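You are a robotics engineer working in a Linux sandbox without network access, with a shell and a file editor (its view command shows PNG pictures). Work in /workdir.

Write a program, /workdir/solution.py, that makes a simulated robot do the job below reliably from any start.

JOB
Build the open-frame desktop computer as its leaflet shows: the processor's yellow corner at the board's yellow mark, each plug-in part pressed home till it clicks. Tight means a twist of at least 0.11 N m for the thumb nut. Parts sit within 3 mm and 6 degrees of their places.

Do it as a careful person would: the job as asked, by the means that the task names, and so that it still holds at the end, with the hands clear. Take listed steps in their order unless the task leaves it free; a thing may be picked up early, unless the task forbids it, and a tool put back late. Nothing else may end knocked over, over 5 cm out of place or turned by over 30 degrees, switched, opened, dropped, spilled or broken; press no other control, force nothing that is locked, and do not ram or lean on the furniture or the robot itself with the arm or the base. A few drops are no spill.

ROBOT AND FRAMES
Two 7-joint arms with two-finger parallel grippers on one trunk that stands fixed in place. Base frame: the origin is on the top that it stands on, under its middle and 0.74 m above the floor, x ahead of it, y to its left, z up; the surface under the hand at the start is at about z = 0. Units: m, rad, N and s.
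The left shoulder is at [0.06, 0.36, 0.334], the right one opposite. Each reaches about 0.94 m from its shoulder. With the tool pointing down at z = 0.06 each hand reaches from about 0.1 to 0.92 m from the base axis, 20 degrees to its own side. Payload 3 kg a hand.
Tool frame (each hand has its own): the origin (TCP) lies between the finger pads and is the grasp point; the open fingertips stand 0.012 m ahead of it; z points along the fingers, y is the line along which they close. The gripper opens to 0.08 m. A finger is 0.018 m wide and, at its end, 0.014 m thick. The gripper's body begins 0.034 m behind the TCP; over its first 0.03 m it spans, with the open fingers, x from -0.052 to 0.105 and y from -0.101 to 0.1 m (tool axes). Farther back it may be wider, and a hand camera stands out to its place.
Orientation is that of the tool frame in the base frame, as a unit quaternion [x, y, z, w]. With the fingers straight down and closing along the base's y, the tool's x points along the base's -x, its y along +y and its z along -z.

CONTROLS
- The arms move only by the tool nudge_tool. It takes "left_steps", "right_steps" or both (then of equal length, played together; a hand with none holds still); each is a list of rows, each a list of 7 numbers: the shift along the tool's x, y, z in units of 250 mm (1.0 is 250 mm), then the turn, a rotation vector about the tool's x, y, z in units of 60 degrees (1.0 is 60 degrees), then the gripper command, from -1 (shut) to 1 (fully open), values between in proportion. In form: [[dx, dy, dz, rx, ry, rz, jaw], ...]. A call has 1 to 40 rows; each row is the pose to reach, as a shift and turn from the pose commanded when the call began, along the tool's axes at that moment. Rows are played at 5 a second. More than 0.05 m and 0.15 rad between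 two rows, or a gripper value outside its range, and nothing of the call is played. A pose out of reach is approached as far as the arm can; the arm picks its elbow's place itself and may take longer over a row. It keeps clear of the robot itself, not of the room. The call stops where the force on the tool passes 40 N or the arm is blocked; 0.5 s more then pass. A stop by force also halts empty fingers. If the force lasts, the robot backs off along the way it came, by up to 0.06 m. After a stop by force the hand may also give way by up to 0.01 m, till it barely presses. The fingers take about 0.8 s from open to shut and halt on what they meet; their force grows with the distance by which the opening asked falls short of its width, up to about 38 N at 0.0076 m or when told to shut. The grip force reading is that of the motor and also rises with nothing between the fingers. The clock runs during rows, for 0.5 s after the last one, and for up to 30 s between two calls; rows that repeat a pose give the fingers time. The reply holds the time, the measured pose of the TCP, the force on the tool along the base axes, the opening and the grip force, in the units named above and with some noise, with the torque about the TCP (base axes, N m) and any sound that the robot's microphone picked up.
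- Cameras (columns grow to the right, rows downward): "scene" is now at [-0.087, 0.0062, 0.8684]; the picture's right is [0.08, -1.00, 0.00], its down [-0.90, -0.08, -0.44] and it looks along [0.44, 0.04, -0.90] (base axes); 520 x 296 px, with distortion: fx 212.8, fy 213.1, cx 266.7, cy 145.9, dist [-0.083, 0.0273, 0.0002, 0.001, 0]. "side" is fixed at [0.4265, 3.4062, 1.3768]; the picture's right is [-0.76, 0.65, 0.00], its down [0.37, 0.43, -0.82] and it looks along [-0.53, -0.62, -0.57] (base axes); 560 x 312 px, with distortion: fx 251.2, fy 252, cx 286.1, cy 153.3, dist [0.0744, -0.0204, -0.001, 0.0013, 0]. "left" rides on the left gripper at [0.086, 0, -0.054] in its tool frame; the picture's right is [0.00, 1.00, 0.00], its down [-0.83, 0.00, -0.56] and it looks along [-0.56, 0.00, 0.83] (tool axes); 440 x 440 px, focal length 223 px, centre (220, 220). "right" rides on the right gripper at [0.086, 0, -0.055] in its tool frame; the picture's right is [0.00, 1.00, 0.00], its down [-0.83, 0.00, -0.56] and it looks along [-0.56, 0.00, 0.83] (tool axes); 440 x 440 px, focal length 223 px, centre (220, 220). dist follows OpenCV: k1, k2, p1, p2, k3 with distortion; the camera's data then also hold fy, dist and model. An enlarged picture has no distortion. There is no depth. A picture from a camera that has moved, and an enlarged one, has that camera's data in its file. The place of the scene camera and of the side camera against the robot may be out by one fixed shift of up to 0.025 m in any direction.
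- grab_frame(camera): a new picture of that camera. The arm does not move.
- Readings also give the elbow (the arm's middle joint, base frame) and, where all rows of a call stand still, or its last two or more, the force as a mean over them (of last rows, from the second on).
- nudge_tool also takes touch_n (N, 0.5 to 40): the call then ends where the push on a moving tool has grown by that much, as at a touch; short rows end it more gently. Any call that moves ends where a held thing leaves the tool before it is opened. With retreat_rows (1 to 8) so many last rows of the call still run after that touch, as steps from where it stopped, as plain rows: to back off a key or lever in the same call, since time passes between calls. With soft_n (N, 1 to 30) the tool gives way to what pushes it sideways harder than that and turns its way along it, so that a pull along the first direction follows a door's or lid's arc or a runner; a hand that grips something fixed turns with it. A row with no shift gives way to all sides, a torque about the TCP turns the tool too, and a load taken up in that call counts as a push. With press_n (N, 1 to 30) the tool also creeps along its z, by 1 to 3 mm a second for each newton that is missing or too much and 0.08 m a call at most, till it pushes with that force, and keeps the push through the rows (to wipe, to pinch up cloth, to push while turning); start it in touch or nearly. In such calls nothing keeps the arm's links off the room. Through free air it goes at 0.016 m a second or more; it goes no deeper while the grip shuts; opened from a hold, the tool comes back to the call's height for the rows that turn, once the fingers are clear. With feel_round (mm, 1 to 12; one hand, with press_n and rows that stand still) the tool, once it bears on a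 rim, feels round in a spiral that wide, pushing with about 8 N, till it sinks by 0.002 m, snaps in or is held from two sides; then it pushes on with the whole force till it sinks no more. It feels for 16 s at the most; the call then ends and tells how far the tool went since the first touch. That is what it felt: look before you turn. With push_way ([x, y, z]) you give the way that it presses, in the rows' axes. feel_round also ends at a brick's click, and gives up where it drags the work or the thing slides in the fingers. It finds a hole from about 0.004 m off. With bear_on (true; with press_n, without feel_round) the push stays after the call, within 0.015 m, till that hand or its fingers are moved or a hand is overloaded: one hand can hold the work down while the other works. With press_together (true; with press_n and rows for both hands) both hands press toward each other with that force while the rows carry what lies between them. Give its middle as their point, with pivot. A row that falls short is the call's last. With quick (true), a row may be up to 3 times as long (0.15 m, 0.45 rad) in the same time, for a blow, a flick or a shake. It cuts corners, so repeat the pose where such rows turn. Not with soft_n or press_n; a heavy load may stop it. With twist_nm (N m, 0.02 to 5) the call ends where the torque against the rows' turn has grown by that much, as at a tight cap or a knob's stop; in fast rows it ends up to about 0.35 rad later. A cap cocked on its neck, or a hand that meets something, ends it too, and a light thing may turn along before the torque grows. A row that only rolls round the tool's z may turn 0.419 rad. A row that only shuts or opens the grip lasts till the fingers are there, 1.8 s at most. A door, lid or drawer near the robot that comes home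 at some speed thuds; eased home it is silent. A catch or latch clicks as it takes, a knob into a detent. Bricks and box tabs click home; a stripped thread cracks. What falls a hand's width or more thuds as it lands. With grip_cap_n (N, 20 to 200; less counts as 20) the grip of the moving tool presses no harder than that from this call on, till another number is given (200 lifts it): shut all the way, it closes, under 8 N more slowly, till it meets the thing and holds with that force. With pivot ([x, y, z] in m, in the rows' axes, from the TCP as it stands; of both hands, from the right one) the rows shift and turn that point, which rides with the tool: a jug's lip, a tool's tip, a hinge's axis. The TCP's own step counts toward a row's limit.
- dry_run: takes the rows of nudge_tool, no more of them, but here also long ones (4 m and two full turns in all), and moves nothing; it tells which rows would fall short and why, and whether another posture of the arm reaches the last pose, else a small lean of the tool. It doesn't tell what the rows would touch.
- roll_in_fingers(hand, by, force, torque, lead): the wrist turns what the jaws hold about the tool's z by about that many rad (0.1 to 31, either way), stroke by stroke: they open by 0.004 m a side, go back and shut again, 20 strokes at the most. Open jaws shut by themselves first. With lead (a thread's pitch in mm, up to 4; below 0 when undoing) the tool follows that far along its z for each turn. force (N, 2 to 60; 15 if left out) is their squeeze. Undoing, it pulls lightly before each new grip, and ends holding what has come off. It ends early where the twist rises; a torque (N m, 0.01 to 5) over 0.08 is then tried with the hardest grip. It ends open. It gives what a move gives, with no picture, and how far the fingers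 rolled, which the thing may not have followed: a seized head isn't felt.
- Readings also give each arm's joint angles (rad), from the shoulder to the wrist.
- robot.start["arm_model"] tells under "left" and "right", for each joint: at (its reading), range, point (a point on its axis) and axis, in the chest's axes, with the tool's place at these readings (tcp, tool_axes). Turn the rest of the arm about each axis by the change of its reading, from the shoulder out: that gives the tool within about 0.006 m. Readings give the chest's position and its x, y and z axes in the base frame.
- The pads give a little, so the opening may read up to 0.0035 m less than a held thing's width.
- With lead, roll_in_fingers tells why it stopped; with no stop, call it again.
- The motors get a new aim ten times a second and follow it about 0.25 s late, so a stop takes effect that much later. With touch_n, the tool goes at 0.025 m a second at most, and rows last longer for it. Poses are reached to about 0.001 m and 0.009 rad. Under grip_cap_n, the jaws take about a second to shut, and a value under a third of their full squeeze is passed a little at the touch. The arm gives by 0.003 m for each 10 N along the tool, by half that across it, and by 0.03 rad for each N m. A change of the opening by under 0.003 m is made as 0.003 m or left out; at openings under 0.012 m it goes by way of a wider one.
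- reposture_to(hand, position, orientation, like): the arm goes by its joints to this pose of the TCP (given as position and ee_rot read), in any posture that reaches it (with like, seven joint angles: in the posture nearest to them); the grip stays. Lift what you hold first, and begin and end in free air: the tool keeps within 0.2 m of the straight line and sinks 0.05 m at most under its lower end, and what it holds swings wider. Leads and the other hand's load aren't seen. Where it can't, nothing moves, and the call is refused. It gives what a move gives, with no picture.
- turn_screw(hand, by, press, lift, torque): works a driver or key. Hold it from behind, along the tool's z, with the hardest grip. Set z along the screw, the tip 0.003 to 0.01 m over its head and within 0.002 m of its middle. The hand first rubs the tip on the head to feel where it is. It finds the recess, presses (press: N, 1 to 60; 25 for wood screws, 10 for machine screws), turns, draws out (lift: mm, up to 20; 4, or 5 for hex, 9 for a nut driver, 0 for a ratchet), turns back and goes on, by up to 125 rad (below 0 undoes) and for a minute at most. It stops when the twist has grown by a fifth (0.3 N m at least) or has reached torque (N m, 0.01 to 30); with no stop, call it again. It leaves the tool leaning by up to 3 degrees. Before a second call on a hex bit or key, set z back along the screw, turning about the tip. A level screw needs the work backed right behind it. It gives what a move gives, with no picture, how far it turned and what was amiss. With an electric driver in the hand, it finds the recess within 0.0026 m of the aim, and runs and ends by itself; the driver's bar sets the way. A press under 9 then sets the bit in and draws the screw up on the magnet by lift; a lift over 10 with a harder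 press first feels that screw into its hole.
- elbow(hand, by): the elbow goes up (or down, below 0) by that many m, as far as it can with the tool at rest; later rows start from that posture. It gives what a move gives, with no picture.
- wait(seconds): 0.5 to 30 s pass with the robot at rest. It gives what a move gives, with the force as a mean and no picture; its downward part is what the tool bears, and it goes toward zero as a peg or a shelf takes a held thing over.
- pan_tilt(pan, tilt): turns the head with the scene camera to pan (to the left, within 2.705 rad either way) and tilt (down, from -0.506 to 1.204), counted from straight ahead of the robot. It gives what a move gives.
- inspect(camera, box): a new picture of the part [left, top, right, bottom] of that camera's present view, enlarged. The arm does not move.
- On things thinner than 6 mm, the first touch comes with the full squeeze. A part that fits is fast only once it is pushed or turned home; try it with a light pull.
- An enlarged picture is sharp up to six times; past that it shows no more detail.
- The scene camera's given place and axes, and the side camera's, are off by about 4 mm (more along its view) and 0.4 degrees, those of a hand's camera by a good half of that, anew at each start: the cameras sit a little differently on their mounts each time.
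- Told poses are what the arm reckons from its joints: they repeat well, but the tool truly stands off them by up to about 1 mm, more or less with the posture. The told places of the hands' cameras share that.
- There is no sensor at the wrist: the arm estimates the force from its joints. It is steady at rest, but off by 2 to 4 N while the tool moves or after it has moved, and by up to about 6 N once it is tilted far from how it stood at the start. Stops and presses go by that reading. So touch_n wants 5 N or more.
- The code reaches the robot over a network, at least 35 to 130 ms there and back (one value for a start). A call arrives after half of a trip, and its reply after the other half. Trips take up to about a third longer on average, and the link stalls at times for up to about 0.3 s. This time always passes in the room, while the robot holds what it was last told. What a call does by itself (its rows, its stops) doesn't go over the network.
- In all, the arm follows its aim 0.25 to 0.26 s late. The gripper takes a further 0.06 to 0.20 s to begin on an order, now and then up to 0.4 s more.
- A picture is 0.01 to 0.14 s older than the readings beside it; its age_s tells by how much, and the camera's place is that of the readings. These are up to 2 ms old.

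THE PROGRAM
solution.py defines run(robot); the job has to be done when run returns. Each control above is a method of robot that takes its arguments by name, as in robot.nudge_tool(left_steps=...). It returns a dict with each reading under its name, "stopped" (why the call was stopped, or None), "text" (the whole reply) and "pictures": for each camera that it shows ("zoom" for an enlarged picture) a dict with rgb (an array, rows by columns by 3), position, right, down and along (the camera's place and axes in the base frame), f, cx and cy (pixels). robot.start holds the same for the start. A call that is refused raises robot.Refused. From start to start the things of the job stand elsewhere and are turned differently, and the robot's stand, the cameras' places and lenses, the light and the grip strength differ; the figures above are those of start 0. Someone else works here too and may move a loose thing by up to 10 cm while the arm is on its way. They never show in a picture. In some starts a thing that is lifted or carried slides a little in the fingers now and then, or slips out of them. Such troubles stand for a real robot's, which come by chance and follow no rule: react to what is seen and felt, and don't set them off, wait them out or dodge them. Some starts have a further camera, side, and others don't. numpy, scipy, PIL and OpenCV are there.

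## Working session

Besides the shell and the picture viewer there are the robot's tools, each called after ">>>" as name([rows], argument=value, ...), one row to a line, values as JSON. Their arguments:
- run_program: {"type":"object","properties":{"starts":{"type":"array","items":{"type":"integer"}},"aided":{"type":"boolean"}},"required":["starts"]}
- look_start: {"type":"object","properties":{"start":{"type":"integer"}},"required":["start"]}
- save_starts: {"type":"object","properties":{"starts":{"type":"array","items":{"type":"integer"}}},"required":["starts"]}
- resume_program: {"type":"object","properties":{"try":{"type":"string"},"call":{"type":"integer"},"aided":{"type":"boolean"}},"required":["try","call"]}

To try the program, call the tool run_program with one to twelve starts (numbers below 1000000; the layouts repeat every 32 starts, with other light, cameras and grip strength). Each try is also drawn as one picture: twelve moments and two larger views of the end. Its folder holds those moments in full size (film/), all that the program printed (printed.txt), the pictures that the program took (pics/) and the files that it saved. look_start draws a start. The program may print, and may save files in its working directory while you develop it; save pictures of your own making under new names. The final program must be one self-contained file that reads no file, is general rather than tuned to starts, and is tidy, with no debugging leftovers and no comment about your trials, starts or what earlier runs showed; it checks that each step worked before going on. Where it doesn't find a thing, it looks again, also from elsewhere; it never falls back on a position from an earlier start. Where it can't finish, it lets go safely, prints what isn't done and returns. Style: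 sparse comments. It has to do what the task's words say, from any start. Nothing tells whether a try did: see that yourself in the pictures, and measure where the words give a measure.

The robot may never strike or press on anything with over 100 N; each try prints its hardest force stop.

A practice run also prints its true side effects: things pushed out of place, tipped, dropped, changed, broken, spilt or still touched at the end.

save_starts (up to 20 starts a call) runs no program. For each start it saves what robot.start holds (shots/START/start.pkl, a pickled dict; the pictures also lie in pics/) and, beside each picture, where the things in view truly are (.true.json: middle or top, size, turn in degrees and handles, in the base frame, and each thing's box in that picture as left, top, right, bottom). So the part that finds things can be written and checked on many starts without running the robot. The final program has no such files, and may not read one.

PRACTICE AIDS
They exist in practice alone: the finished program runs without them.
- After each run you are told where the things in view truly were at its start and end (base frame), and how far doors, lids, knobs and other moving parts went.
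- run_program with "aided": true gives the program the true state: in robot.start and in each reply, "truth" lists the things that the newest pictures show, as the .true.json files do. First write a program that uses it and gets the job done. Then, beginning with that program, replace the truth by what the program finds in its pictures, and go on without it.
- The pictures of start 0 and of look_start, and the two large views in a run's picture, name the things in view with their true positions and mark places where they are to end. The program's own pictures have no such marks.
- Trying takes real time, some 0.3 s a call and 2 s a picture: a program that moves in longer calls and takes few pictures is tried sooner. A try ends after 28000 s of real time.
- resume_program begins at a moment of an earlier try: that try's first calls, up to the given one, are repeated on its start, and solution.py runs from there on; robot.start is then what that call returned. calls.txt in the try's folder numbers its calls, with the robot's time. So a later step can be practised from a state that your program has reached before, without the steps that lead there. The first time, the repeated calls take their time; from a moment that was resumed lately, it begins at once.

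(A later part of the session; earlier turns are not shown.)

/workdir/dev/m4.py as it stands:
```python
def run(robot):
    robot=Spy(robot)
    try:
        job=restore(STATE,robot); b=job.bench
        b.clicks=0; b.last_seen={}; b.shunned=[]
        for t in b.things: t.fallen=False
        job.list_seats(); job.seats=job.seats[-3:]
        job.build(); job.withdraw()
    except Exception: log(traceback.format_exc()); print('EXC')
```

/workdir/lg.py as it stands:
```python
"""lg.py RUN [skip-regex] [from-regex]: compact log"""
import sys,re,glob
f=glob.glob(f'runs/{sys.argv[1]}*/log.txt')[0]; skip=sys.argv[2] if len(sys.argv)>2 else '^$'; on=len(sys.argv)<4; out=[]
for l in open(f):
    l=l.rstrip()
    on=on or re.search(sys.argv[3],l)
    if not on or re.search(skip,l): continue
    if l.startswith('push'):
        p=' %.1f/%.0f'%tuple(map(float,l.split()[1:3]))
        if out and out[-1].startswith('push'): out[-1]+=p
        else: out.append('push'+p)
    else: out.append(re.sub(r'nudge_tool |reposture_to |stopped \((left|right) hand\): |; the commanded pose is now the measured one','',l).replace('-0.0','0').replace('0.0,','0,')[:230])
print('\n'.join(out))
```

```bash
cd /workdir; python3 lg.py 029
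```

```text
Traceback (most recent call last):
  File "/workdir/lg.py", line 9, in <module>
    p=' %.1f/%.0f'%tuple(map(float,l.split()[1:3]))
                   ~~~~~^^^^^^^^^^^^^^^^^^^^^^^^^^^
ValueError: could not convert string to float: '0.0,-0.0,1.0'
```

```bash
cd /workdir; ls; ls dev; wc -l dev/p*.py; cat lg.py; cat mk.py
```

```text
dev
lg.py
mk.py
mont.py
pics
runs
sh.py
shots
solution.py
start0
t1.py
t10.py
t11.py
t12.py
t13.py
t14.py
t15.py
t16.py
t17.py
t18.py
t19.py
t2.py
t20.py
t21.py
t22.py
t3.py
t4.py
t5.py
t6.py
t7.py
t8.py
t9.py
tr.py
v
arm1.py
ck.py
dbg.py
dev.py
e1.py
e2.py
ed.py
kin0.py
lib0.py
m1.py
m2.py
m3.py
m4.py
m5.py
off.py
p0_base.py
p1_fit.py
p2_find.py
p2_parts.py
p3_arm.py
p4_hand.py
p5_bench.py
p6_grip.py
p7_job.py
x.py
   83 dev/p0_base.py
  312 dev/p1_fit.py
  162 dev/p2_find.py
  133 dev/p2_parts.py
  180 dev/p3_arm.py
  247 dev/p4_hand.py
  213 dev/p5_bench.py
  184 dev/p6_grip.py
  492 dev/p7_job.py
 2006 total
"""lg.py RUN [skip-regex] [from-regex]: compact log"""
import sys,re,glob
f=glob.glob(f'runs/{sys.argv[1]}*/log.txt')[0]; skip=sys.argv[2] if len(sys.argv)>2 else '^$'; on=len(sys.argv)<4; out=[]
for l in open(f):
    l=l.rstrip()
    on=on or re.search(sys.argv[3],l)
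    if not on or re.search(skip,l): continue
    if l.startswith('push'):
        p=' %.1f/%.0f'%tuple(map(float,l.split()[1:3]))
        if out and out[-1].startswith('push'): out[-1]+=p
        else: out.append('push'+p)
    else: out.append(re.sub(r'nudge_tool |reposture_to |stopped \((left|right) hand\): |; the commanded pose is now the measured one','',l).replace('-0.0','0').replace('0.0,','0,')[:230])
print('\n'.join(out))
"""mk.py final | mk.py dev [main.py] [TRY LABEL]"""
import sys,glob,base64,pickle,re
parts=sorted(glob.glob('dev/p[0-9]_*.py'))
src=''.join(open(p).read() for p in parts)
if sys.argv[1]=='final':
    src=''.join(l for l in src.splitlines(True) if not l.rstrip().endswith('#dbg'))
    src=src.rstrip()+'\n'
else:
    src+='\n'+open('dev/dev.py').read()+'\nSTATE = None\n'
    if len(sys.argv)>4:
        d=open(f'runs/{sys.argv[3]}/ck_{sys.argv[4]}.pk','rb').read()
        src+='STATE = base64.b64decode(%r)\n'%base64.b64encode(d).decode(); print('try',sys.argv[3],'call',pickle.loads(d)[0])
    src+=open('dev/'+sys.argv[2]).read()
open('solution.py','w').write(src); compile(src,'solution.py','exec')
```

```bash
cd /workdir; cat dev/p0_base.py dev/p1_fit.py
```

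```text
"""Builds the open-frame desktop computer. Lengths are in mm, angles in degrees unless named otherwise."""
import contextlib
import functools
import itertools

import cv2
import numpy as np
from scipy.ndimage import median_filter, percentile_filter
from scipy.optimize import least_squares
from scipy.spatial import ConvexHull
from scipy.spatial.transform import Rotation

norm = np.linalg.norm


class Trouble(Exception):
    pass


class Lost(Exception):
    """The part at hand is not where it was thought to be."""


# ---------------------------------------------------------------- poses

def pose(x=0.0, y=0.0, z=0.0, rx=0.0, ry=0.0, rz=0.0):
    T = np.eye(4)
    T[:3, :3] = Rotation.from_euler('xyz', [rx, ry, rz], degrees=True).as_matrix()
    T[:3, 3] = x, y, z
    return T


def twist(v):
    T = np.eye(4)
    T[:3, :3] = Rotation.from_rotvec(v[3:], degrees=True).as_matrix()
    T[:3, 3] = v[:3]
    return T


def untwist(T):
    return np.r_[T[:3, 3], Rotation.from_matrix(T[:3, :3]).as_rotvec(degrees=True)]


def inv(T):
    S = np.eye(4)
    S[:3, :3] = T[:3, :3].T
    S[:3, 3] = -T[:3, :3].T @ T[:3, 3]
    return S


def apply(T, P):
    return np.asarray(P, float) @ T[:3, :3].T + T[:3, 3]


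def shifted(T, x=0.0, y=0.0, z=0.0):
    return pose(x, y, z) @ T


def yaw_of(T):
    return np.degrees(np.arctan2(T[1, 0], T[0, 0]))


def tilt_of(T):
    return np.degrees(np.arccos(np.clip(T[2, 2], -1, 1)))


def wrap(angle, period=360.0):
    return (angle + period / 2) % period - period / 2


def unit(v):
    return v / np.maximum(norm(v, axis=-1, keepdims=True), 1e-9)


def gap(A, B):
    d = untwist(inv(A) @ B)
    return norm(d[:3]), norm(d[3:])


def near(A, B, shift, turn):
    return bool((np.array(gap(A, B)) < (shift, turn)).all())


# ---------------------------------------------------------------- shapes and their fit to pictures

def features(rgb):
    c = np.log(np.asarray(rgb, np.float32) + 12)
    r, g, b = c[..., 0], c[..., 1], c[..., 2]
    return np.stack([0.3 * r + 0.5 * g + 0.2 * b, r - g, 0.5 * (r + g) - b], -1)


# Tones as `features` gives them: brightness, red against green, yellow against blue.
PAINT = dict(
    any=None, table=(4.78, 0.02, 0.06), frame=(3.97, 0, -0.05), stripe=(4.75, 0.58, 0.68), pcb=(4.25, -0.38, 0.08),
    gold=(4.7, 0.22, 0.7), cream=(5.15, 0.03, 0.13), black=(4.0, 0, 0.02), steel=(5.0, 0.03, 0.08),
    red=(4.15, 1.3, 0.8), teal=(4.2, -1.15, -0.48), orange=(4.9, 0.62, 0.87), purple=(4.4, 0.7, -0.5),
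    yellow=(5.1, 0.25, 1.15), rack=(4.75, 0.32, 0.61), white=(5.38, 0.03, 0.09), blue=(4.1, -0.35, -0.6),
    green=(4.6, -0.8, 0.25), fins=(4.8, 0.03, 0.08), mouth=None, finger=None)
PAINTS = list(PAINT)
TONES = np.array([c or (0, 0, 0) for c in PAINT.values()])
KNOWN = np.array([c is not None for c in PAINT.values()])
TELLING = KNOWN & np.array([p != 'steel' for p in PAINTS])
PALE = np.array([p in ('cream', 'white') for p in PAINTS])
HALO = 1.0  # pixels by which blur may swell or shrink an outline


class Solid:
    """A convex body. Edges blunter than `crease` degrees count only where they are its outline."""

    def __init__(self, points, paint, crease=40.0, weight=1.0):
        self.points = np.asarray(points, float)
        self.paint, self.crease, self.weight = paint, crease, weight
        hull = ConvexHull(self.points)
        planes = hull.equations
        self.planes = planes[np.unique(planes.round(5), axis=0, return_index=True)[1]]
        self.edges = []
        for i, (corners, others) in enumerate(zip(hull.simplices, hull.neighbors)):
            for k, j in enumerate(others):
                if j > i and planes[i, :3] @ planes[j, :3] < 0.99999:
                    self.edges.append((*self.points[np.delete(corners, k)], planes[i, :3], planes[j, :3]))

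    def moved(self, T):
        return Solid(apply(T, self.points), self.paint, self.crease, self.weight)


def box(x0, x1, y0, y1, z0, z1, paint, bevel=0.0, **more):
    corners = np.array(list(itertools.product((x0, x1), (y0, y1), (z0, z1))), float)
    if not bevel:
        return Solid(corners, paint, **more)
    inward = np.sign(corners.mean(0) - corners) * bevel
    return Solid(np.vstack([corners + inward * m for m in 1 - np.eye(3)]), paint, crease=80.0, **more)


def prism(outline, z0, z1, paint, **more):
    return Solid([(x, y, z) for x, y in outline for z in (z0, z1)], paint, **more)


def circle(x, y, r, n=24):
    a = np.arange(n) * 2 * np.pi / n
    return np.c_[x + r * np.cos(a), y + r * np.sin(a)]


def lathe(x, y, profile, paint, n=24, **more):
    return Solid([(*p, z) for r, z in profile for p in circle(x, y, r, n)], paint, **more)


def disc(x, y, r, z, paint, n=24, **more):
    return prism(circle(x, y, r, n), z - 0.02, z, paint, **more)


def rounded(x0, x1, y0, y1, r):
    return np.vstack([circle(x, y, r, 16) for x in (x0 + r, x1 - r) for y in (y0 + r, y1 - r)])


class Shape:
    def __init__(self, solids, step=2.0):
        self.solids = list(solids)
        self.planes = np.vstack([s.planes for s in self.solids])
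        self.first = np.cumsum([0] + [len(s.planes) for s in self.solids])
        self.paint = np.array([PAINTS.index(s.paint) for s in self.solids])
        self.middles = np.array([s.points.mean(0) for s in self.solids])
        self.radii = np.array([norm(s.points - m, axis=1).max() for s, m in zip(self.solids, self.middles)])
        self.points = np.vstack([s.points for s in self.solids])
        self.middle, self.half = (self.points.min(0) + self.points.max(0)) / 2, np.ptp(self.points, axis=0) / 2
        rows = []
        for i, s in enumerate(self.solids):
            for a, b, n1, n2 in s.edges:
                length = norm(b - a)
                if length > 0.25 and s.weight:
                    n = max(1, round(length / step))
                    sharp = n1 @ n2 < np.cos(np.radians(s.crease))
                    share = s.weight * min(1.0, 1.5 * length / n / step)
                    rows += [np.r_[a + (b - a) * (k + 0.5) / n, (b - a) / length, n1, n2, sharp, share, i]
                             for k in range(n)]
        self.samples = np.array(rows).reshape(-1, 15)

    def distance(self, P):
        """A lower bound on each point's distance; below zero inside."""
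        return np.maximum.reduceat(P @ self.planes[:, :3].T + self.planes[:, 3], self.first[:-1], axis=1).min(1)

    def cast(self, eye, rays):
        """Distance, paint and face normal of the first hit of each unit ray."""
        far = np.full(len(rays), np.inf)
        paint, normal = np.zeros(len(rays), int), np.zeros((len(rays), 3))
        to = self.middles - eye
        near = (to * to).sum(1) - (rays @ to.T) ** 2 < self.radii ** 2
        for i in np.flatnonzero(near.any(0)):
            ids = np.flatnonzero(near[:, i])
            planes = self.planes[self.first[i]:self.first[i + 1]]
            slope = rays[ids] @ planes[:, :3].T
            t = -(planes[:, :3] @ eye + planes[:, 3]) / np.where(np.abs(slope) < 1e-9, 1e-9, slope)
            entry = np.where(slope < -1e-9, t, -np.inf)
            face, enter = entry.argmax(1), entry.max(1)
            hit = (enter < np.where(slope >= -1e-9, t, np.inf).min(1)) & (enter > 0) & (enter < far[ids])
            far[ids[hit]], paint[ids[hit]], normal[ids[hit]] = enter[hit], self.paint[i], planes[face[hit], :3]
        return far, paint, normal


class View:
    """A picture with its camera's pose T, and the (shape, pose) pairs known to stand in it."""

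    def __init__(self, picture, T, others=()):
        self.rgb = np.ascontiguousarray(picture['rgb'], np.uint8)
        self.f, self.c = picture['f'], np.array([picture['cx'], picture['cy']]) - 0.5
        self.T, self.others, self.moving, self.close = T, list(others), {}, False
        self.size = np.array(self.rgb.shape[1::-1])
        self.blurred = {}

    def tones(self, blur):
        if blur not in self.blurred:
            self.blurred[blur] = features(cv2.GaussianBlur(self.rgb.astype(np.float32), (0, 0), blur))
        return self.blurred[blur]

    def project(self, P):
        Q = apply(inv(self.T), P)
        return Q[..., :2] / np.maximum(Q[..., 2:], 1.0) * self.f + self.c

    def rays(self, uv):
        xy = (np.asarray(uv, float) - self.c) / self.f
        return unit(np.concatenate([xy, np.ones_like(xy[..., :1])], -1) @ self.T[:3, :3].T)

    def on_level(self, uv, z):
        rays = self.rays(uv)
        return self.T[:3, 3] + rays * ((z - self.T[2, 3]) / np.minimum(rays[..., 2:], -1e-3))

    def inside(self, uv, margin=2.0):
        return ((uv >= margin) & (uv <= self.size - 1 - margin)).all(-1)

    def sample(self, uv, blur=0.8):
        flat = uv.reshape(-1, 2).astype(np.float32)
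        grid = np.vstack([flat, np.zeros((256 - len(flat) % 256, 2), np.float32)]).reshape(-1, 256, 2)
        out = cv2.remap(self.tones(blur), grid, None, cv2.INTER_LINEAR, borderMode=cv2.BORDER_REPLICATE)
        return out.reshape(-1, 3)[:len(flat)].reshape(*uv.shape[:-1], 3)

    def cast(self, uv, things):
        rays = self.rays(uv)
        far, paint = np.full(len(rays), np.inf), np.zeros(len(rays), int)
        normal, which = np.zeros((len(rays), 3)), np.full(len(rays), -1)
        for i, (shape, T) in enumerate(things):
            d, p, n = shape.cast(apply(inv(T), self.T[:3, 3]), rays @ T[:3, :3])
            hit = d < far
            far[hit], paint[hit], normal[hit], which[hit] = d[hit], p[hit], n[hit] @ T[:3, :3].T, i
        return far, paint, normal, which


class Outline:
    """The edges that a shape at pose T shows in a view, with the change of tone expected across each."""

    def __init__(self, shape, T, view, ground='any', most=900):
        s = shape.samples
        sight = apply(inv(T), view.T[:3, 3]) - s[:, :3]
        a, b = (s[:, 6:9] * sight).sum(1) > 0, (s[:, 9:12] * sight).sum(1) > 0
        keep = ((a != b) | (a & b & (s[:, 12] > 0))) & view.inside(view.project(apply(T, s[:, :3])), 4)
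        s = s[keep]
        if len(s) > most:
            s = s[np.random.default_rng(0).choice(len(s), most, replace=False)]
        P = apply(T, s[:, :3])
        uv = view.project(P)
        along = view.project(apply(T, s[:, :3] + s[:, 3:6])) - uv
        across = unit(along) @ np.array([[0.0, 1.0], [-1.0, 0.0]])
        far = norm(P - view.T[:3, 3], axis=1)
        aside = np.maximum(0.8, 0.15 * view.f / far)[:, None] * across
        things = [(shape, T)] + view.others
        (d1, p1, n1, w1), (d2, p2, n2, w2) = (view.cast(uv + k * aside, things) for k in (-1, 1))
        slack = 1.0 + 4 * far / view.f
        own = ((w1 == 0) & (d1 < far + 3 * slack)) | ((w2 == 0) & (d2 < far + 3 * slack))
        seen = own & (view.cast(uv, things)[0] > far - 0.6) & (np.minimum(d1, d2) > far - 3 * slack)
        p1, p2 = (np.where(w < 0, PAINTS.index(ground), p) for p, w in ((p1, w1), (p2, w2)))
        flush = (p1 == p2) & ((n1 * n2).sum(1) > 0.9)
        keep = seen & ~flush & (norm(along, axis=1) > 0.3 * view.f / far)
        change = (TONES[p2] - TONES[p1]) * (KNOWN[p1] & KNOWN[p2])[:, None]
        change[:, 0] *= (PALE[p1] | PALE[p2]) & (np.abs(change[:, 0]) > 0.7)
        self.view, self.points, self.uv, self.across = view, s[keep, :3], uv[keep], across[keep]
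        self.change = (unit(change) * (norm(change, axis=1) > 0.3)[:, None])[keep]
        self.weight = (s[:, 13] * np.where(p1 == p2, 0.35, 1.0))[keep]
        if view.close and keep.any():
            evened = self.weight / ((self.across @ self.across.T) ** 8 @ self.weight + 6) ** 0.7
            self.weight = evened * self.weight.sum() / evened.sum()
        self.scale = (view.f / far)[keep]
        self.outward = ((w1 == 0) * 1.0 - (w2 == 0))[keep]
        self.samples = s[keep]  #dbg

    def strength(self, step):
        """How well changes of tone `step` (samples, places, 3) pass for these edges."""
        size = norm(step, axis=-1)
        agree = (step * self.change[:, None]).sum(-1) / (size + 1e-6)
        signed = self.change.any(1)[:, None]
        return size * np.where(signed, np.clip(0.45 + agree, 0, 1), 1.0)

    def profile(self, reach, stride):
        k = np.arange(-reach - 1, reach + 2) * stride
        tones = self.view.sample(self.uv[:, None] + k[:, None] * self.across[:, None], round(0.7 * stride, 1))
        return self.strength(tones[:, 2:] - tones[:, :-2])

    def slopes(self, T, axes):
        """Pixels that each edge moves across itself per mm or degree of a twist in the frame `axes`."""
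        P = apply(inv(axes) @ T, self.points)
        return np.stack([((self.view.project(apply(axes @ twist(0.05 * e), P)) - self.uv) * self.across).sum(1)
                         for e in np.eye(6)], 1) / 0.05


def soft(strength):
    return strength ** 2 / (strength ** 2 + 0.12 ** 2)


def peaks(outline, reach, stride):
    r = outline.profile(reach + 1, stride)
    left, mid, right = r[:, :-2], r[:, 1:-1], r[:, 2:]
    k = np.arange(-reach, reach + 1)
    value = np.where((mid >= left) & (mid > right), mid / (mid + 0.25) * np.exp(-(k / reach) ** 2), 0)
    i, j = np.arange(len(r)), value.argmax(1)
    a, b, c = left[i, j], mid[i, j], right[i, j]
    return (k[j] + 0.5 * (c - a) / np.maximum(2 * b - a - c, 1e-6)) * stride, soft(b) * (value[i, j] > 0)


class Fit:
    def __init__(self, T, score, count):
        self.T, self.score = T, score * count / (count + 4)


def refine(shape, T, views, free, ground='any', frame=None, reach=(1.5, 0.8, 0.5, 0.4)):
    """Least-squares fit of the edges. `free`: how far the pose may be off along the six axes of `frame`."""
    free = np.maximum(np.r_[free, HALO], 1e-4)
    local = pose(*shape.middle) if frame is None else inv(T) @ frame
    total, score, count = np.zeros(7), 0.0, 0.0
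    for span in reach:
        outlines = [o for o in (Outline(shape, T, v, ground) for v in views) if len(o.uv) > 3]
        if not outlines:
            return Fit(T, 0.0, 0.0)
        axes, rows = T @ local, []
        for o in outlines:
            pixels = max(2.0, span * np.median(o.scale))
            stride = max(1.0, round(pixels / 6))
            offset, found = peaks(o, int(np.ceil(pixels / stride)), stride)
            trust = np.full(len(o.uv), min(1.0, 100 / o.weight.sum()) / (0.4 * max(1.0, span * np.median(o.scale))) ** 2)
            rows.append(np.c_[o.slopes(T, axes), o.outward, offset, found, o.weight, trust, np.full(len(o.uv), pixels)])
        rows = np.vstack(rows)
        J, (offset, found, weight, trust, pixels) = rows[:, :7], rows[:, 7:].T
        step = np.zeros(7)
        for width in (1.0, 0.6, 0.4, 0.3, 0.3):
            w = trust * weight * found / (1 + ((offset - J @ step) / (width * pixels)) ** 2) ** 2
            step = np.linalg.solve(J.T * w @ J + np.diag(free ** -2.0), J.T * w @ offset - total / free ** 2)
        T, total[:6] = axes @ twist(step[:6]) @ inv(local), total[:6] + step[:6]
        good = found * np.exp(-((offset - J @ step) / (0.6 * pixels)) ** 2)
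        score, count = (weight * good).sum() / weight.sum(), weight.sum()
    return Fit(T, score, count)


def scan(shape, T, views, shifts, ground='any', grain=1.0, most=300):
    """Scores the shape at pose T moved by each of `shifts`; `grain` is their spacing."""
    total, count = np.zeros(len(shifts)), 8.0
    for view in views:
        o = Outline(shape, T, view, ground, most)
        if len(o.uv) < 4:
            continue
        stride = max(1.0, round(0.6 * grain * np.median(o.scale)))
        uv = view.project(apply(T, o.points)[:, None] + shifts)
        a, b = (view.sample(uv + k * stride * o.across[:, None], round(0.7 * stride, 1)) for k in (-1, 1))
        total += o.weight @ (soft(0.6 * o.strength(b - a)) * view.inside(uv))
        count += o.weight.sum()
    return total / count


def off_colour(shape, T, views):
    """How far the hues on the shape's faces are from their paints."""
    errors = []
    for view in views:
        corners = view.project(apply(T, shape.points))
        uv = np.random.default_rng(0).uniform(corners.min(0), corners.max(0), (2500, 2))
        uv = uv[view.inside(uv)]
        _, paint, _, which = view.cast(uv, [(shape, T)] + view.others)
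        for p in np.unique(paint[(which == 0) & KNOWN[paint]]):
            seen = uv[(which == 0) & (paint == p)]
            if len(seen) > 10:
                errors.append(norm(np.median(view.sample(seen), 0)[1:] - TONES[p, 1:]))
    return np.mean(errors or [1.0])


def grid(spans, grain):
    return np.array(list(itertools.product(*(np.arange(-round(s / grain), round(s / grain) + 1) * grain
                                             for s in spans))))


def search(shape, guesses, views, shifts, free, ground='any', grain=1.0, frame=None, tries=3):
    """Tries each guess at each shift and refines the best few."""
    ranked = []
    for T in guesses:
        scores = scan(shape, T, views, shifts, ground, grain)
        ranked.append((scores.max(), shifted(T, *shifts[scores.argmax()])))
    ranked.sort(key=lambda pair: -pair[0])
    reach = tuple(r for r in (4.0, 2.5) if r < 1.6 * grain) + (1.5, 0.8, 0.5, 0.4)
    fits = [refine(shape, T, views, free, ground, frame, reach) for _, T in ranked[:tries]]
    return max(fits, key=lambda fit: fit.score)
```

```bash
cd /workdir; cat dev/p2_parts.py dev/p2_find.py
```

```text
# ---------------------------------------------------------------- the parts
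# Each has its origin under its middle, with x to the right, y to the rear and z up as the leaflet draws it.

SIGNS = list(itertools.product((-1, 1), (-1, 1)))
UPRIGHT, UPSIDE_DOWN = [pose()], [pose(rx=180)]
ON_X, ON_Y = [pose(ry=90), pose(ry=-90)], [pose(rx=90), pose(rx=-90)]
FLIPS, QUARTERS = [pose(rx=180), pose(ry=180), pose(rz=180)], [pose(rz=90), pose(rz=180), pose(rz=270)]
STUDS = [(76 * x, 76 * y) for x, y in SIGNS]
BOARD_ON_STAND = 23.0


class Part:
    """`body`: the box to grip; `turns`: its symmetry about z (0 if round); `rests`, `fallen`: how it may lie;
    `rivals`: turns about its middle that leave it looking nearly the same."""

    def __init__(self, name, solids, body=None, turns=1, rests=UPRIGHT, fallen=(), rivals=(), step=1.5):
        self.name, self.shape, self.turns = name, Shape(solids, step), turns
        self.body = None if body is None else np.reshape(body, (3, 2)).astype(float)
        self.rests, self.fallen = list(rests), list(fallen)
        self.rivals = [pose(*self.shape.middle) @ turn @ pose(*-self.shape.middle) for turn in rivals]
        self.radius = norm(self.shape.points - self.shape.middle, axis=1).max()

    def balls(self, T):
        """Balls that cover the part at pose T."""
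        counts = np.ceil(self.shape.half / 14).astype(int)
        cell = self.shape.half / counts
        middles = list(itertools.product(*((2 * np.arange(n) + 1 - n) * c for n, c in zip(counts, cell))))
        return np.c_[apply(T, self.shape.middle + middles), np.full(len(middles), norm(cell))]


def block(x, y, a, b, z0, z1, paint, **more):
    return box(x - a, x + a, y - b, y + b, z0, z1, paint, **more)


def socket(x, y, a, b, top, wall, paint, foot=0.0):
    return [block(x, y, a, b, foot, top, paint), block(x, y, a - wall, b - wall, top, top + 0.02, 'mouth')]


def ring(r, height, paint):
    return [lathe(0, 0, [(r - 0.5, 0), (r, 0.5), (r, height - 0.5), (r - 0.5, height)], paint, 32, crease=50),
            disc(0, 0, 2.8, height + 0.03, 'mouth', 20, weight=0.4), disc(0, 0, 2.8, -0.01, 'mouth', 20, weight=0.4)]


def corner_mark(x, y, z):
    return prism([(x, y), (x + 12, y), (x, y + 12)], z, z + 0.05, 'yellow')


def board_solids():
    solids = [block(0, 0, 85, 85, -3, 0, 'pcb'), box(-85, -60.3, -51.2, 56, -0.5, 30, 'steel', bevel=0.6),
              block(-14, -47, 43, 10.7, 0, 3, 'black'), block(-10, 12, 23.75, 23.75, 0, 3, 'black'),
              block(-10, 12, 17.1, 17.1, 0, 3.05, 'gold'), corner_mark(-41.35, -19.33, 0)]
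    solids += [disc(x, y, 5.5, 0.03, 'gold') for x, y in STUDS]
    for row in [(-36, 73, 13.4, 3.7, 7, 1.6, 'black'), (4, 73, 9.15, 5.4, 12, 1.8, 'steel'),
                (35, 4, 3.5, 66, 7.4, 1.55, 'black'), (56, 4, 3.5, 66, 7.4, 1.55, 'black'),
                (77, 4, 6.5, 27, 12, 1.85, 'cream'), (76, -46, 5.35, 7.9, 9, 1.6, 'black'),
                (-11, -71, 45, 3.9, 11.5, 2.1, 'cream')]:
        solids += socket(*row)
    for a, b in SIGNS:
        solids += [block(-10 + 22.85 * a, 12 + 18.05 * b, 1.45, 6.25, 3, 5.9, 'steel'),
                   block(-10 + 18.05 * a, 12 + 22.85 * b, 6.25, 1.45, 3, 5.9, 'steel'),
                   block(-14 + 38.2 * a, -47 + 12.15 * b, 6.1, 0.85, 0, 7.3, 'black')]
    for a in (-1, 1):
        solids += [block(-14 + 43.05 * a, -47, 1.25, 13, 0, 7.3, 'black'),
                   lathe(-10, 12 + 36.5 * a, [(1.8, 0), (1.8, 17), (0.8, 19)], 'gold', 12)]
    for y in range(-12, 44, 11):
        solids += [block(-52.4, y, 3.25, 3.25, 0, 6, 'frame'), lathe(-45, y, [(2.5, 0), (2.5, 5.7)], 'steel', 12)]
    return solids


def holder_solids():
    solids = [prism(rounded(-115, 115, -117.5, 117.5, 6), 0, 8, 'rack')]
    for x, y, a, b, top in [(-88, 35, 6.5, 68.5, 15), (-50, 35, 6.5, 68.5, 15), (-5, 60, 8.8, 29.3, 18),
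                            (85, 73, 15.4, 6, 14), (85, 25, 11.4, 7.5, 18), (0, -97.3, 59.5, 3.4, 19.5)]:
        solids.append(block(x, y, a, b, 8, top, 'rack'))
    return solids + socket(35, -12, 8, 10.4, 15.5, 5.2, 'rack', 8) + socket(-20, -85, 47.5, 6.7, 17, 5.4, 'rack', 8)


LEAFLET = Part('leaflet', [block(0, 148.5, 210, 148.5, -2, 0, 'white').moved(pose(rx=63))], step=6)
MAT = Part('mat', [box(-620, 630, -900, 0, -2, 0, 'table')], step=6)
FOOTING = Part('robot', [lathe(0, 0, [(54, 0), (54, 20), (44, 70)], 'frame'), box(-80, 68, -30, 30, 60, 135, 'black')] + [
    solid.moved(pose(60, y)) for y in (-360, 360) for solid in (
        prism([(14, -96), (14, 96), (-140, -74), (-140, 74)], 0, 16, 'white'),
        Solid([(*p, z) for x, r, z in ((0, 74, 0), (0, 74, 30), (0, 57, 140), (-90, 66, 0), (-90, 60, 95))
               for p in circle(x, 0, r)], 'white'),
        lathe(0, 0, [(58, 140), (58, 333)], 'white'))], step=5)
FRAME = Part('frame', [prism(rounded(-107.1, 107.1, -107.1, 107.1, 11.6), 1.6, 11.9, 'frame'),
                       box(-100.4, 100.4, -105.3, -97.4, 12, 12.2, 'stripe')]
             + [lathe(x, y, [(2.1, 12), (2.1, 36.7), (1.05, 38.2)], 'white', 16) for x, y in STUDS], step=2)
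STUD = Part('stud', [lathe(0, 0, [(2.1, 0), (2.1, 7.7), (1.05, 9.2)], 'white')], step=0.5)
HOLDER = Part('card holder', holder_solids(), step=2.5)
PAD = Part('processor block', [block(0, 0, 16, 26, 0, 14, 'white', bevel=0.6)], turns=2)
REST = Part('board rest', [block(0, 0, 60, 60, 0, 20, 'white', weight=0.01)])
BOARD = Part('main board', board_solids(), (-85, -60.3, -51.2, 56, 7, 30))
SPACER = Part('spacer', ring(6, 14, 'gold'),
              (-6, 6, -6, 6, 0, 14), 0, fallen=ON_X[:1], step=0.7)
NUT = Part('thumb nut', ring(7.95, 10, 'red'), (-8, 8, -8, 8, 0, 10), 0, fallen=ON_X[:1], step=0.7)
DRIVE = Part('drive', [block(0, 0, 40, 9.9, 0, 2.1, 'black'), block(0, 0, 40, 9.8, 2.1, 9, 'teal')]
             + [block(0, 4.5 * k, 40, 0.78, 9, 12.8, 'teal') for k in range(-2, 3)],
             (-40, 40, -10, 10, 0, 12.8), 2, fallen=ON_Y[:1] + UPSIDE_DOWN)
PROCESSOR = Part('processor', [block(0, 0, 20, 20, 0, 1.4, 'pcb'), block(0, 0, 16.5, 16.5, 1.4, 4.5, 'steel', bevel=0.35),
                               corner_mark(-15, -15, 4.5)],
                 (-16.5, 16.5, -16.5, 16.5, 1.4, 4.5), fallen=UPSIDE_DOWN, rivals=QUARTERS, step=1)
STICK = Part('boot stick', [block(0, 0, 6, 2.3, 0, 10, 'steel'), block(0, 0, 9, 4, 9.5, 41.8, 'yellow', bevel=1.2)],
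             (-9, 9, -4, 4, 11, 42), 2, (), ON_Y[:1], FLIPS[:1], step=1)
WIRELESS = Part('wireless card', [block(0, 0, 10.5, 0.8, 0, 32, 'pcb'), box(-9.4, 9.4, -3.1, -0.8, 9, 28, 'steel')],
                (-10.4, 10.4, -3.2, 0.8, 8, 32), 1, (), ON_Y, FLIPS, step=1)
SINK = Part('heat sink', [block(3 * k, 0, 0.5, 28, 8, 34, 'fins', weight=1.0 if abs(k) == 9 else 0.12) for k in range(-9, 10)]
            + [block(0, 0, 28, 28, 4.3, 8, 'fins'), block(0, 0, 18, 18, 0, 4.3, 'steel', weight=0),
               block(0, 0, 8, 42.5, 4.3, 7.4, 'steel')]
            + [disc(0, y, 2.75, 7.43, 'mouth', 16) for y in (-36.5, 36.5)]
            + [lathe(23.5 * a, 23.5 * b, [(1.4, 34), (1.4, 39), (1, 40)], 'steel', 12) for a, b in SIGNS],
            (-28, 28, -28, 28, 8, 34), 2, fallen=ON_X[:1] + UPSIDE_DOWN)
FAN = Part('fan', [block(0, 0, 28, 28, 0, 14, 'orange'), disc(0, 0, 25.8, 14.03, 'black', 48)]
           + [disc(23.5 * a, 23.5 * b, 2.1, 14.03, 'mouth', 12) for a, b in SIGNS],
           (-28, 28, -28, 28, 0, 14), 4, fallen=ON_X[:1])
MEMORY = Part('memory module', [block(0, 0, 0.7, 63, 0, 7, 'pcb'), block(0, 0, 3, 66.5, 6.5, 33.8, 'red'),
                                box(-3.25, 3.25, 29.8, 62.3, 27, 34, 'white')],
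              (-3, 3, -66, 66, 7, 33.7), 1, (), ON_X, FLIPS)
POWER = Part('power module', [block(0, 0, 3.4, 24, 0, 11, 'black'), block(0, 0, 4.5, 25, 10.5, 40, 'purple', bevel=0.6)],
             (-4.5, 4.5, -25, 25, 11, 40), 2, (), ON_X[:1], FLIPS[:1])
BUTTON = Part('power button', [block(0, 0, 2.45, 5, 0, 8, 'black'), block(0, 0, 7.9, 7.9, 7.9, 24, 'white', bevel=0.8),
                               lathe(0, 0, [(5.4, 24), (5.4, 25.5)], 'green')],
              (-8, 8, -8, 8, 8, 24), 2, ON_X[:1] + ON_Y[:1], UPRIGHT + UPSIDE_DOWN, QUARTERS[:1], step=0.8)
CARD = Part('graphics card', [box(-58, 92, -0.8, 1.8, 9, 66, 'black'), block(0, 0, 42, 0.8, 4.2, 9, 'black'),
                              box(-42, -31.1, -0.8, 0.8, 0, 4.2, 'gold'), box(-28.9, 42, -0.8, 0.8, 0, 4.2, 'gold'),
                              box(-54, 90, -17, -0.8, 11, 65.5, 'blue', bevel=0.8), box(-59.3, -58, -17, 1.8, 9, 70, 'steel')],
            (-54, 90, -17, 1.8, 9, 66), 1, ON_Y[:1], ON_Y[1:] + UPRIGHT + UPSIDE_DOWN)

IN_HOLDER = [(MEMORY, pose(-88, 35, 9)), (MEMORY, pose(-50, 35, 9)), (POWER, pose(-5, 60, 9)),
             (STICK, pose(85, 25, 9)), (WIRELESS, pose(85, 73, 9))]
STOCKED = Part('card holder', HOLDER.shape.solids + [s.moved(T) for part, T in IN_HOLDER for s in part.shape.solids], step=2.5)


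# ---------------------------------------------------------------- finding parts in a picture

TABLE, GOLD, FINS = (PAINTS.index(p) for p in ('table', 'gold', 'fins'))


def paint_distance(tones, paint):
    """Squared distance from a paint, which may look paler or stronger, and darker or brighter, than it is."""
    hue, grey = TONES[paint, 1:] - TONES[TABLE, 1:], tones[..., 1:3] - TONES[TABLE, 1:]
    strong = norm(hue)
    share = np.clip(grey @ hue / (strong ** 2 + 1e-6), 0.5, 1.3)
    off = norm(grey - share[..., None] * hue, axis=-1) / (0.1 + 0.12 * strong)
    glare = (tones[..., 0] > 5.25) & (paint == GOLD)
    return np.minimum(np.where(glare, 1.0, 9.0),
                      off ** 2 + ((tones[..., 0] - TONES[paint, 0]) / (0.3 + 0.45 * min(strong, 1.0))) ** 2)


def likeness(tones, paint, under):
    """From -1 to 1: is this tone rather the paint, or what would be seen there without it?"""
    if paint == FINS:
        return np.clip(np.minimum(2 * np.log(tones[..., 3] / 1.7), 3 - 0.5 * paint_distance(tones, paint)), -1, 1)
    other = np.zeros(tones.shape[:-1])
    for p in np.unique(under):
        other = np.where(under == p, paint_distance(tones, p), other)
    return np.clip((np.minimum(other, 6.0) - paint_distance(tones, paint)) / 4, -1, 1)


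class Sight:
    """A view with the light taken out, judged by the things known to be in it."""

    def __init__(self, view):
        self.view = view
        u, v = np.meshgrid(*(np.arange(2, n, 5.0) for n in view.size))
        uv = np.stack([u, v], -1)
        _, paint, _, which = view.cast(uv.reshape(-1, 2), view.others)
        self.under = np.where(which < 0, TABLE, paint).reshape(u.shape)
        light = view.sample(uv, 1.5) - TONES[self.under]
        self.light = np.stack([median_filter(light[..., k], 27, mode='mirror') for k in range(3)], -1)
        rough = cv2.GaussianBlur(np.abs(view.tones(0.6)[..., 0] - view.tones(2.0)[..., 0]), (0, 0), 2.0)[2::5, 2::5]
        self.rough = (rough + 1e-3) / (percentile_filter(rough, 20, 27, mode='mirror') + 2e-3)

    def at(self, uv):
        j, i = np.moveaxis(np.clip(np.round((uv - 2) / 5).astype(int), 0, np.array(self.under.shape[::-1]) - 1), -1, 0)
        return np.concatenate([self.view.sample(uv) - self.light[i, j], self.rough[i, j, None]], -1), self.under[i, j]

    def painted(self, shape, T):
        """How well the faces of the shape at pose T show their paints, and what share of it is in sight."""
        corners = self.view.project(apply(T, shape.points))
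        uv = np.random.default_rng(0).uniform(corners.min(0), corners.max(0), (900, 2))
        whole = (self.view.cast(uv, [(shape, T)])[3] == 0).sum()
        uv = uv[self.view.inside(uv)]
        _, paint, normal, which = self.view.cast(uv, [(shape, T)] + self.view.others)
        tones, under = self.at(uv)
        weight = (which == 0) * (0.3 + np.maximum(normal[:, 2], 0))
        total, count = 0.0, 1e-6
        for p in np.unique(paint[(which == 0) & TELLING[paint]]):
            w = weight * (paint == p)
            total += w @ likeness(tones, p, under) / np.sqrt(w.sum())
            count += np.sqrt(w.sum())
        return total / count, (which == 0).sum() / (whole + 1)


class TopView:
    """A picture redrawn as a map of the bench, on which outlines are looked for."""
    LEVEL = 10.0

    def __init__(self, sight, grain, bounds):
        self.sight, self.grain, view = sight, grain, sight.view
        corners = view.on_level(np.array([(0, 0), (0, 1), (1, 0), (1, 1)]) * view.size, self.LEVEL)[:, :2]
        self.origin = np.maximum(corners.min(0), bounds[0])
        counts = np.maximum((np.minimum(corners.max(0), bounds[1]) - self.origin) // grain, 4).astype(int)
        x, y = np.meshgrid(*(np.arange(2 * n) * grain / 2 for n in counts), indexing='ij')
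        uv = view.project(np.stack([x + self.origin[0], y + self.origin[1], 0 * x + self.LEVEL], -1))
        self.seen = view.inside(uv)[::2, ::2]
        self.tones, self.under = sight.at(uv[::2, ::2])
        dx, dy = np.gradient(cv2.GaussianBlur(view.sample(uv), (0, 0), 0.7), axis=(0, 1))
        steps = [soft(2 * norm(dx * np.cos(a) + dy * np.sin(a), axis=-1)) for a in np.arange(8, dtype=np.float32) * np.pi / 8]
        self.layers = {k: self.seen * cv2.dilate(steps[k] - 0.6 * steps[k - 4], np.ones((3, 3)))[::2, ::2] for k in range(8)}

    def layer(self, key):
        if key not in self.layers:
            self.layers[key] = (self.seen * likeness(self.tones, PAINTS.index(key), self.under)).astype(np.float32)
        return self.layers[key]

    def matches(self, part, rest, most):
        """The best few poses of the part as it lies that way up, each with a score."""
        T, points, angles, paints, weights = stencil(part, rest)
        eye = self.sight.view.T[:3, 3]
        flat = points[:, :2] * ((eye[2] - self.LEVEL) / (eye[2] - points[:, 2:])) / self.grain
        pad = int(norm(flat, axis=1).max()) + 2
        layers = {key: np.pad(self.layer(key), pad) for key in [*range(8), *set(paints)]}
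        span = 360 / max(1, part.turns) if abs(rest[2, 2]) > 0.9 else 360
        count = 1 if part.turns == 0 and abs(rest[2, 2]) > 0.9 else int(np.clip(pad * 2.6, 24, 90) * span / 360)
        (n, m), scores = self.seen.shape, []
        for yaw in np.arange(count) * span / count:
            keys = np.round((angles + yaw) / 22.5).astype(int) % 8
            total = np.zeros((n, m), np.float32)
            for (i, j), key, w in zip(np.round(flat @ pose(rz=yaw)[:2, :2].T).astype(int) + pad, [*keys, *paints], weights):
                total += w * layers[key][i:i + n, j:j + m]
            scores.append(total)
        best, turn = np.max(scores, 0), np.argmax(scores, 0)
        tops = np.argwhere((best >= cv2.dilate(best, np.ones((7, 7)))) & self.seen)
        found = []
        for i, j in sorted(tops, key=lambda ij: -best[ij[0], ij[1]])[:most]:
            spot = np.r_[self.origin + self.grain * np.array([i, j]), self.LEVEL]
            spot = eye + (spot - eye) * (eye[2] - np.median(points[:, 2])) / (eye[2] - self.LEVEL)
            found.append((best[i, j], pose(spot[0], spot[1], rz=turn[i, j] * span / count) @ T))
        return found


def level_under(point, things):
    down = np.array([[0.0, 0.0, -1.0]])
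    drops = [shape.cast(apply(inv(T), (point[0], point[1], 900)), down @ T[:3, :3])[0][0] for shape, T in things]
    return 900 - min(drops + [900])


def spot(top, part, rests, most, highest=16.0):
    """Places where the part seems to lie, on nothing taller than `highest`, as (score, pose)."""
    sight, view, found = top.sight, top.sight.view, []
    for rest in rests:
        for match, T in top.matches(part, rest, most):
            middle, eye = apply(T, part.shape.middle), view.T[:3, 3]
            level = level_under(middle, view.others)
            if match < 0.42 or level > highest:
                continue
            T = shifted(T, *((eye - middle) * level / (eye[2] - middle[2])))
            spin = 5 if part.turns or abs(rest[2, 2]) < 0.9 else 0
            fit = refine(part.shape, T, [view], (3, 3, 2, 1, 1, spin), 'table', pose(*apply(T, part.shape.middle)),
                         top.grain * np.array([1.5, 1.0, 0.7, 0.6]))
            paints, share = sight.painted(part.shape, fit.T)
            if share > 0.45:
                middle, height = apply(fit.T, part.shape.middle), apply(T, part.shape.middle)[2]
                middle = eye + (middle - eye) * (eye[2] - height) / (eye[2] - middle[2])
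                T = pose(*middle, rz=yaw_of(fit.T @ inv(T))) @ pose(*-apply(T, part.shape.middle)) @ T
                found.append((0.5 * match + (0.4 * fit.score + 0.15 * paints) * share, T))
    return sorted(found, key=lambda pair: -pair[0])


def laid(part, rest):
    points = apply(rest, part.shape.points)
    low, high = points.min(0), points.max(0)
    return shifted(rest, -(low[0] + high[0]) / 2, -(low[1] + high[1]) / 2, -low[2])


def stencil(part, rest):
    """Edge points with their directions and face points with their paints, as seen from straight above."""
    T, rng = laid(part, rest), np.random.default_rng(1)
    f = 200 * 2000 / part.radius
    view = View(dict(rgb=np.zeros((440, 440, 3)), f=f, cx=220, cy=220), pose(0.1, 0.1, 2000, rx=180))
    outline = Outline(part.shape, T, view, 'table', 3000)
    edges = np.searchsorted(np.cumsum(outline.weight), (np.arange(56) + 0.5) / 56 * outline.weight.sum())
    uv = rng.uniform(20, 420, (3000, 2))
    far, paint, _, which = view.cast(uv, [(part.shape, T)])
    faces, shares = [], []
    for p in np.unique(paint[(which == 0) & TELLING[paint]]):
        ids = np.flatnonzero((paint == p) & (which == 0))
        faces += list(ids[:round(0.4 * np.sqrt(len(ids)))])
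    points = np.vstack([apply(T, outline.points[edges]), view.T[:3, 3] + view.rays(uv[faces]) * far[faces, None]])
    angles = np.degrees(np.arctan2(-outline.across[edges, 1], outline.across[edges, 0]))
    weights = np.r_[np.full(56, 1 / 56), np.full(len(faces), 0.5 / max(1, len(faces)))].astype(np.float32)
    return T, points, angles, [PAINTS[p] for p in paint[faces]], weights
```

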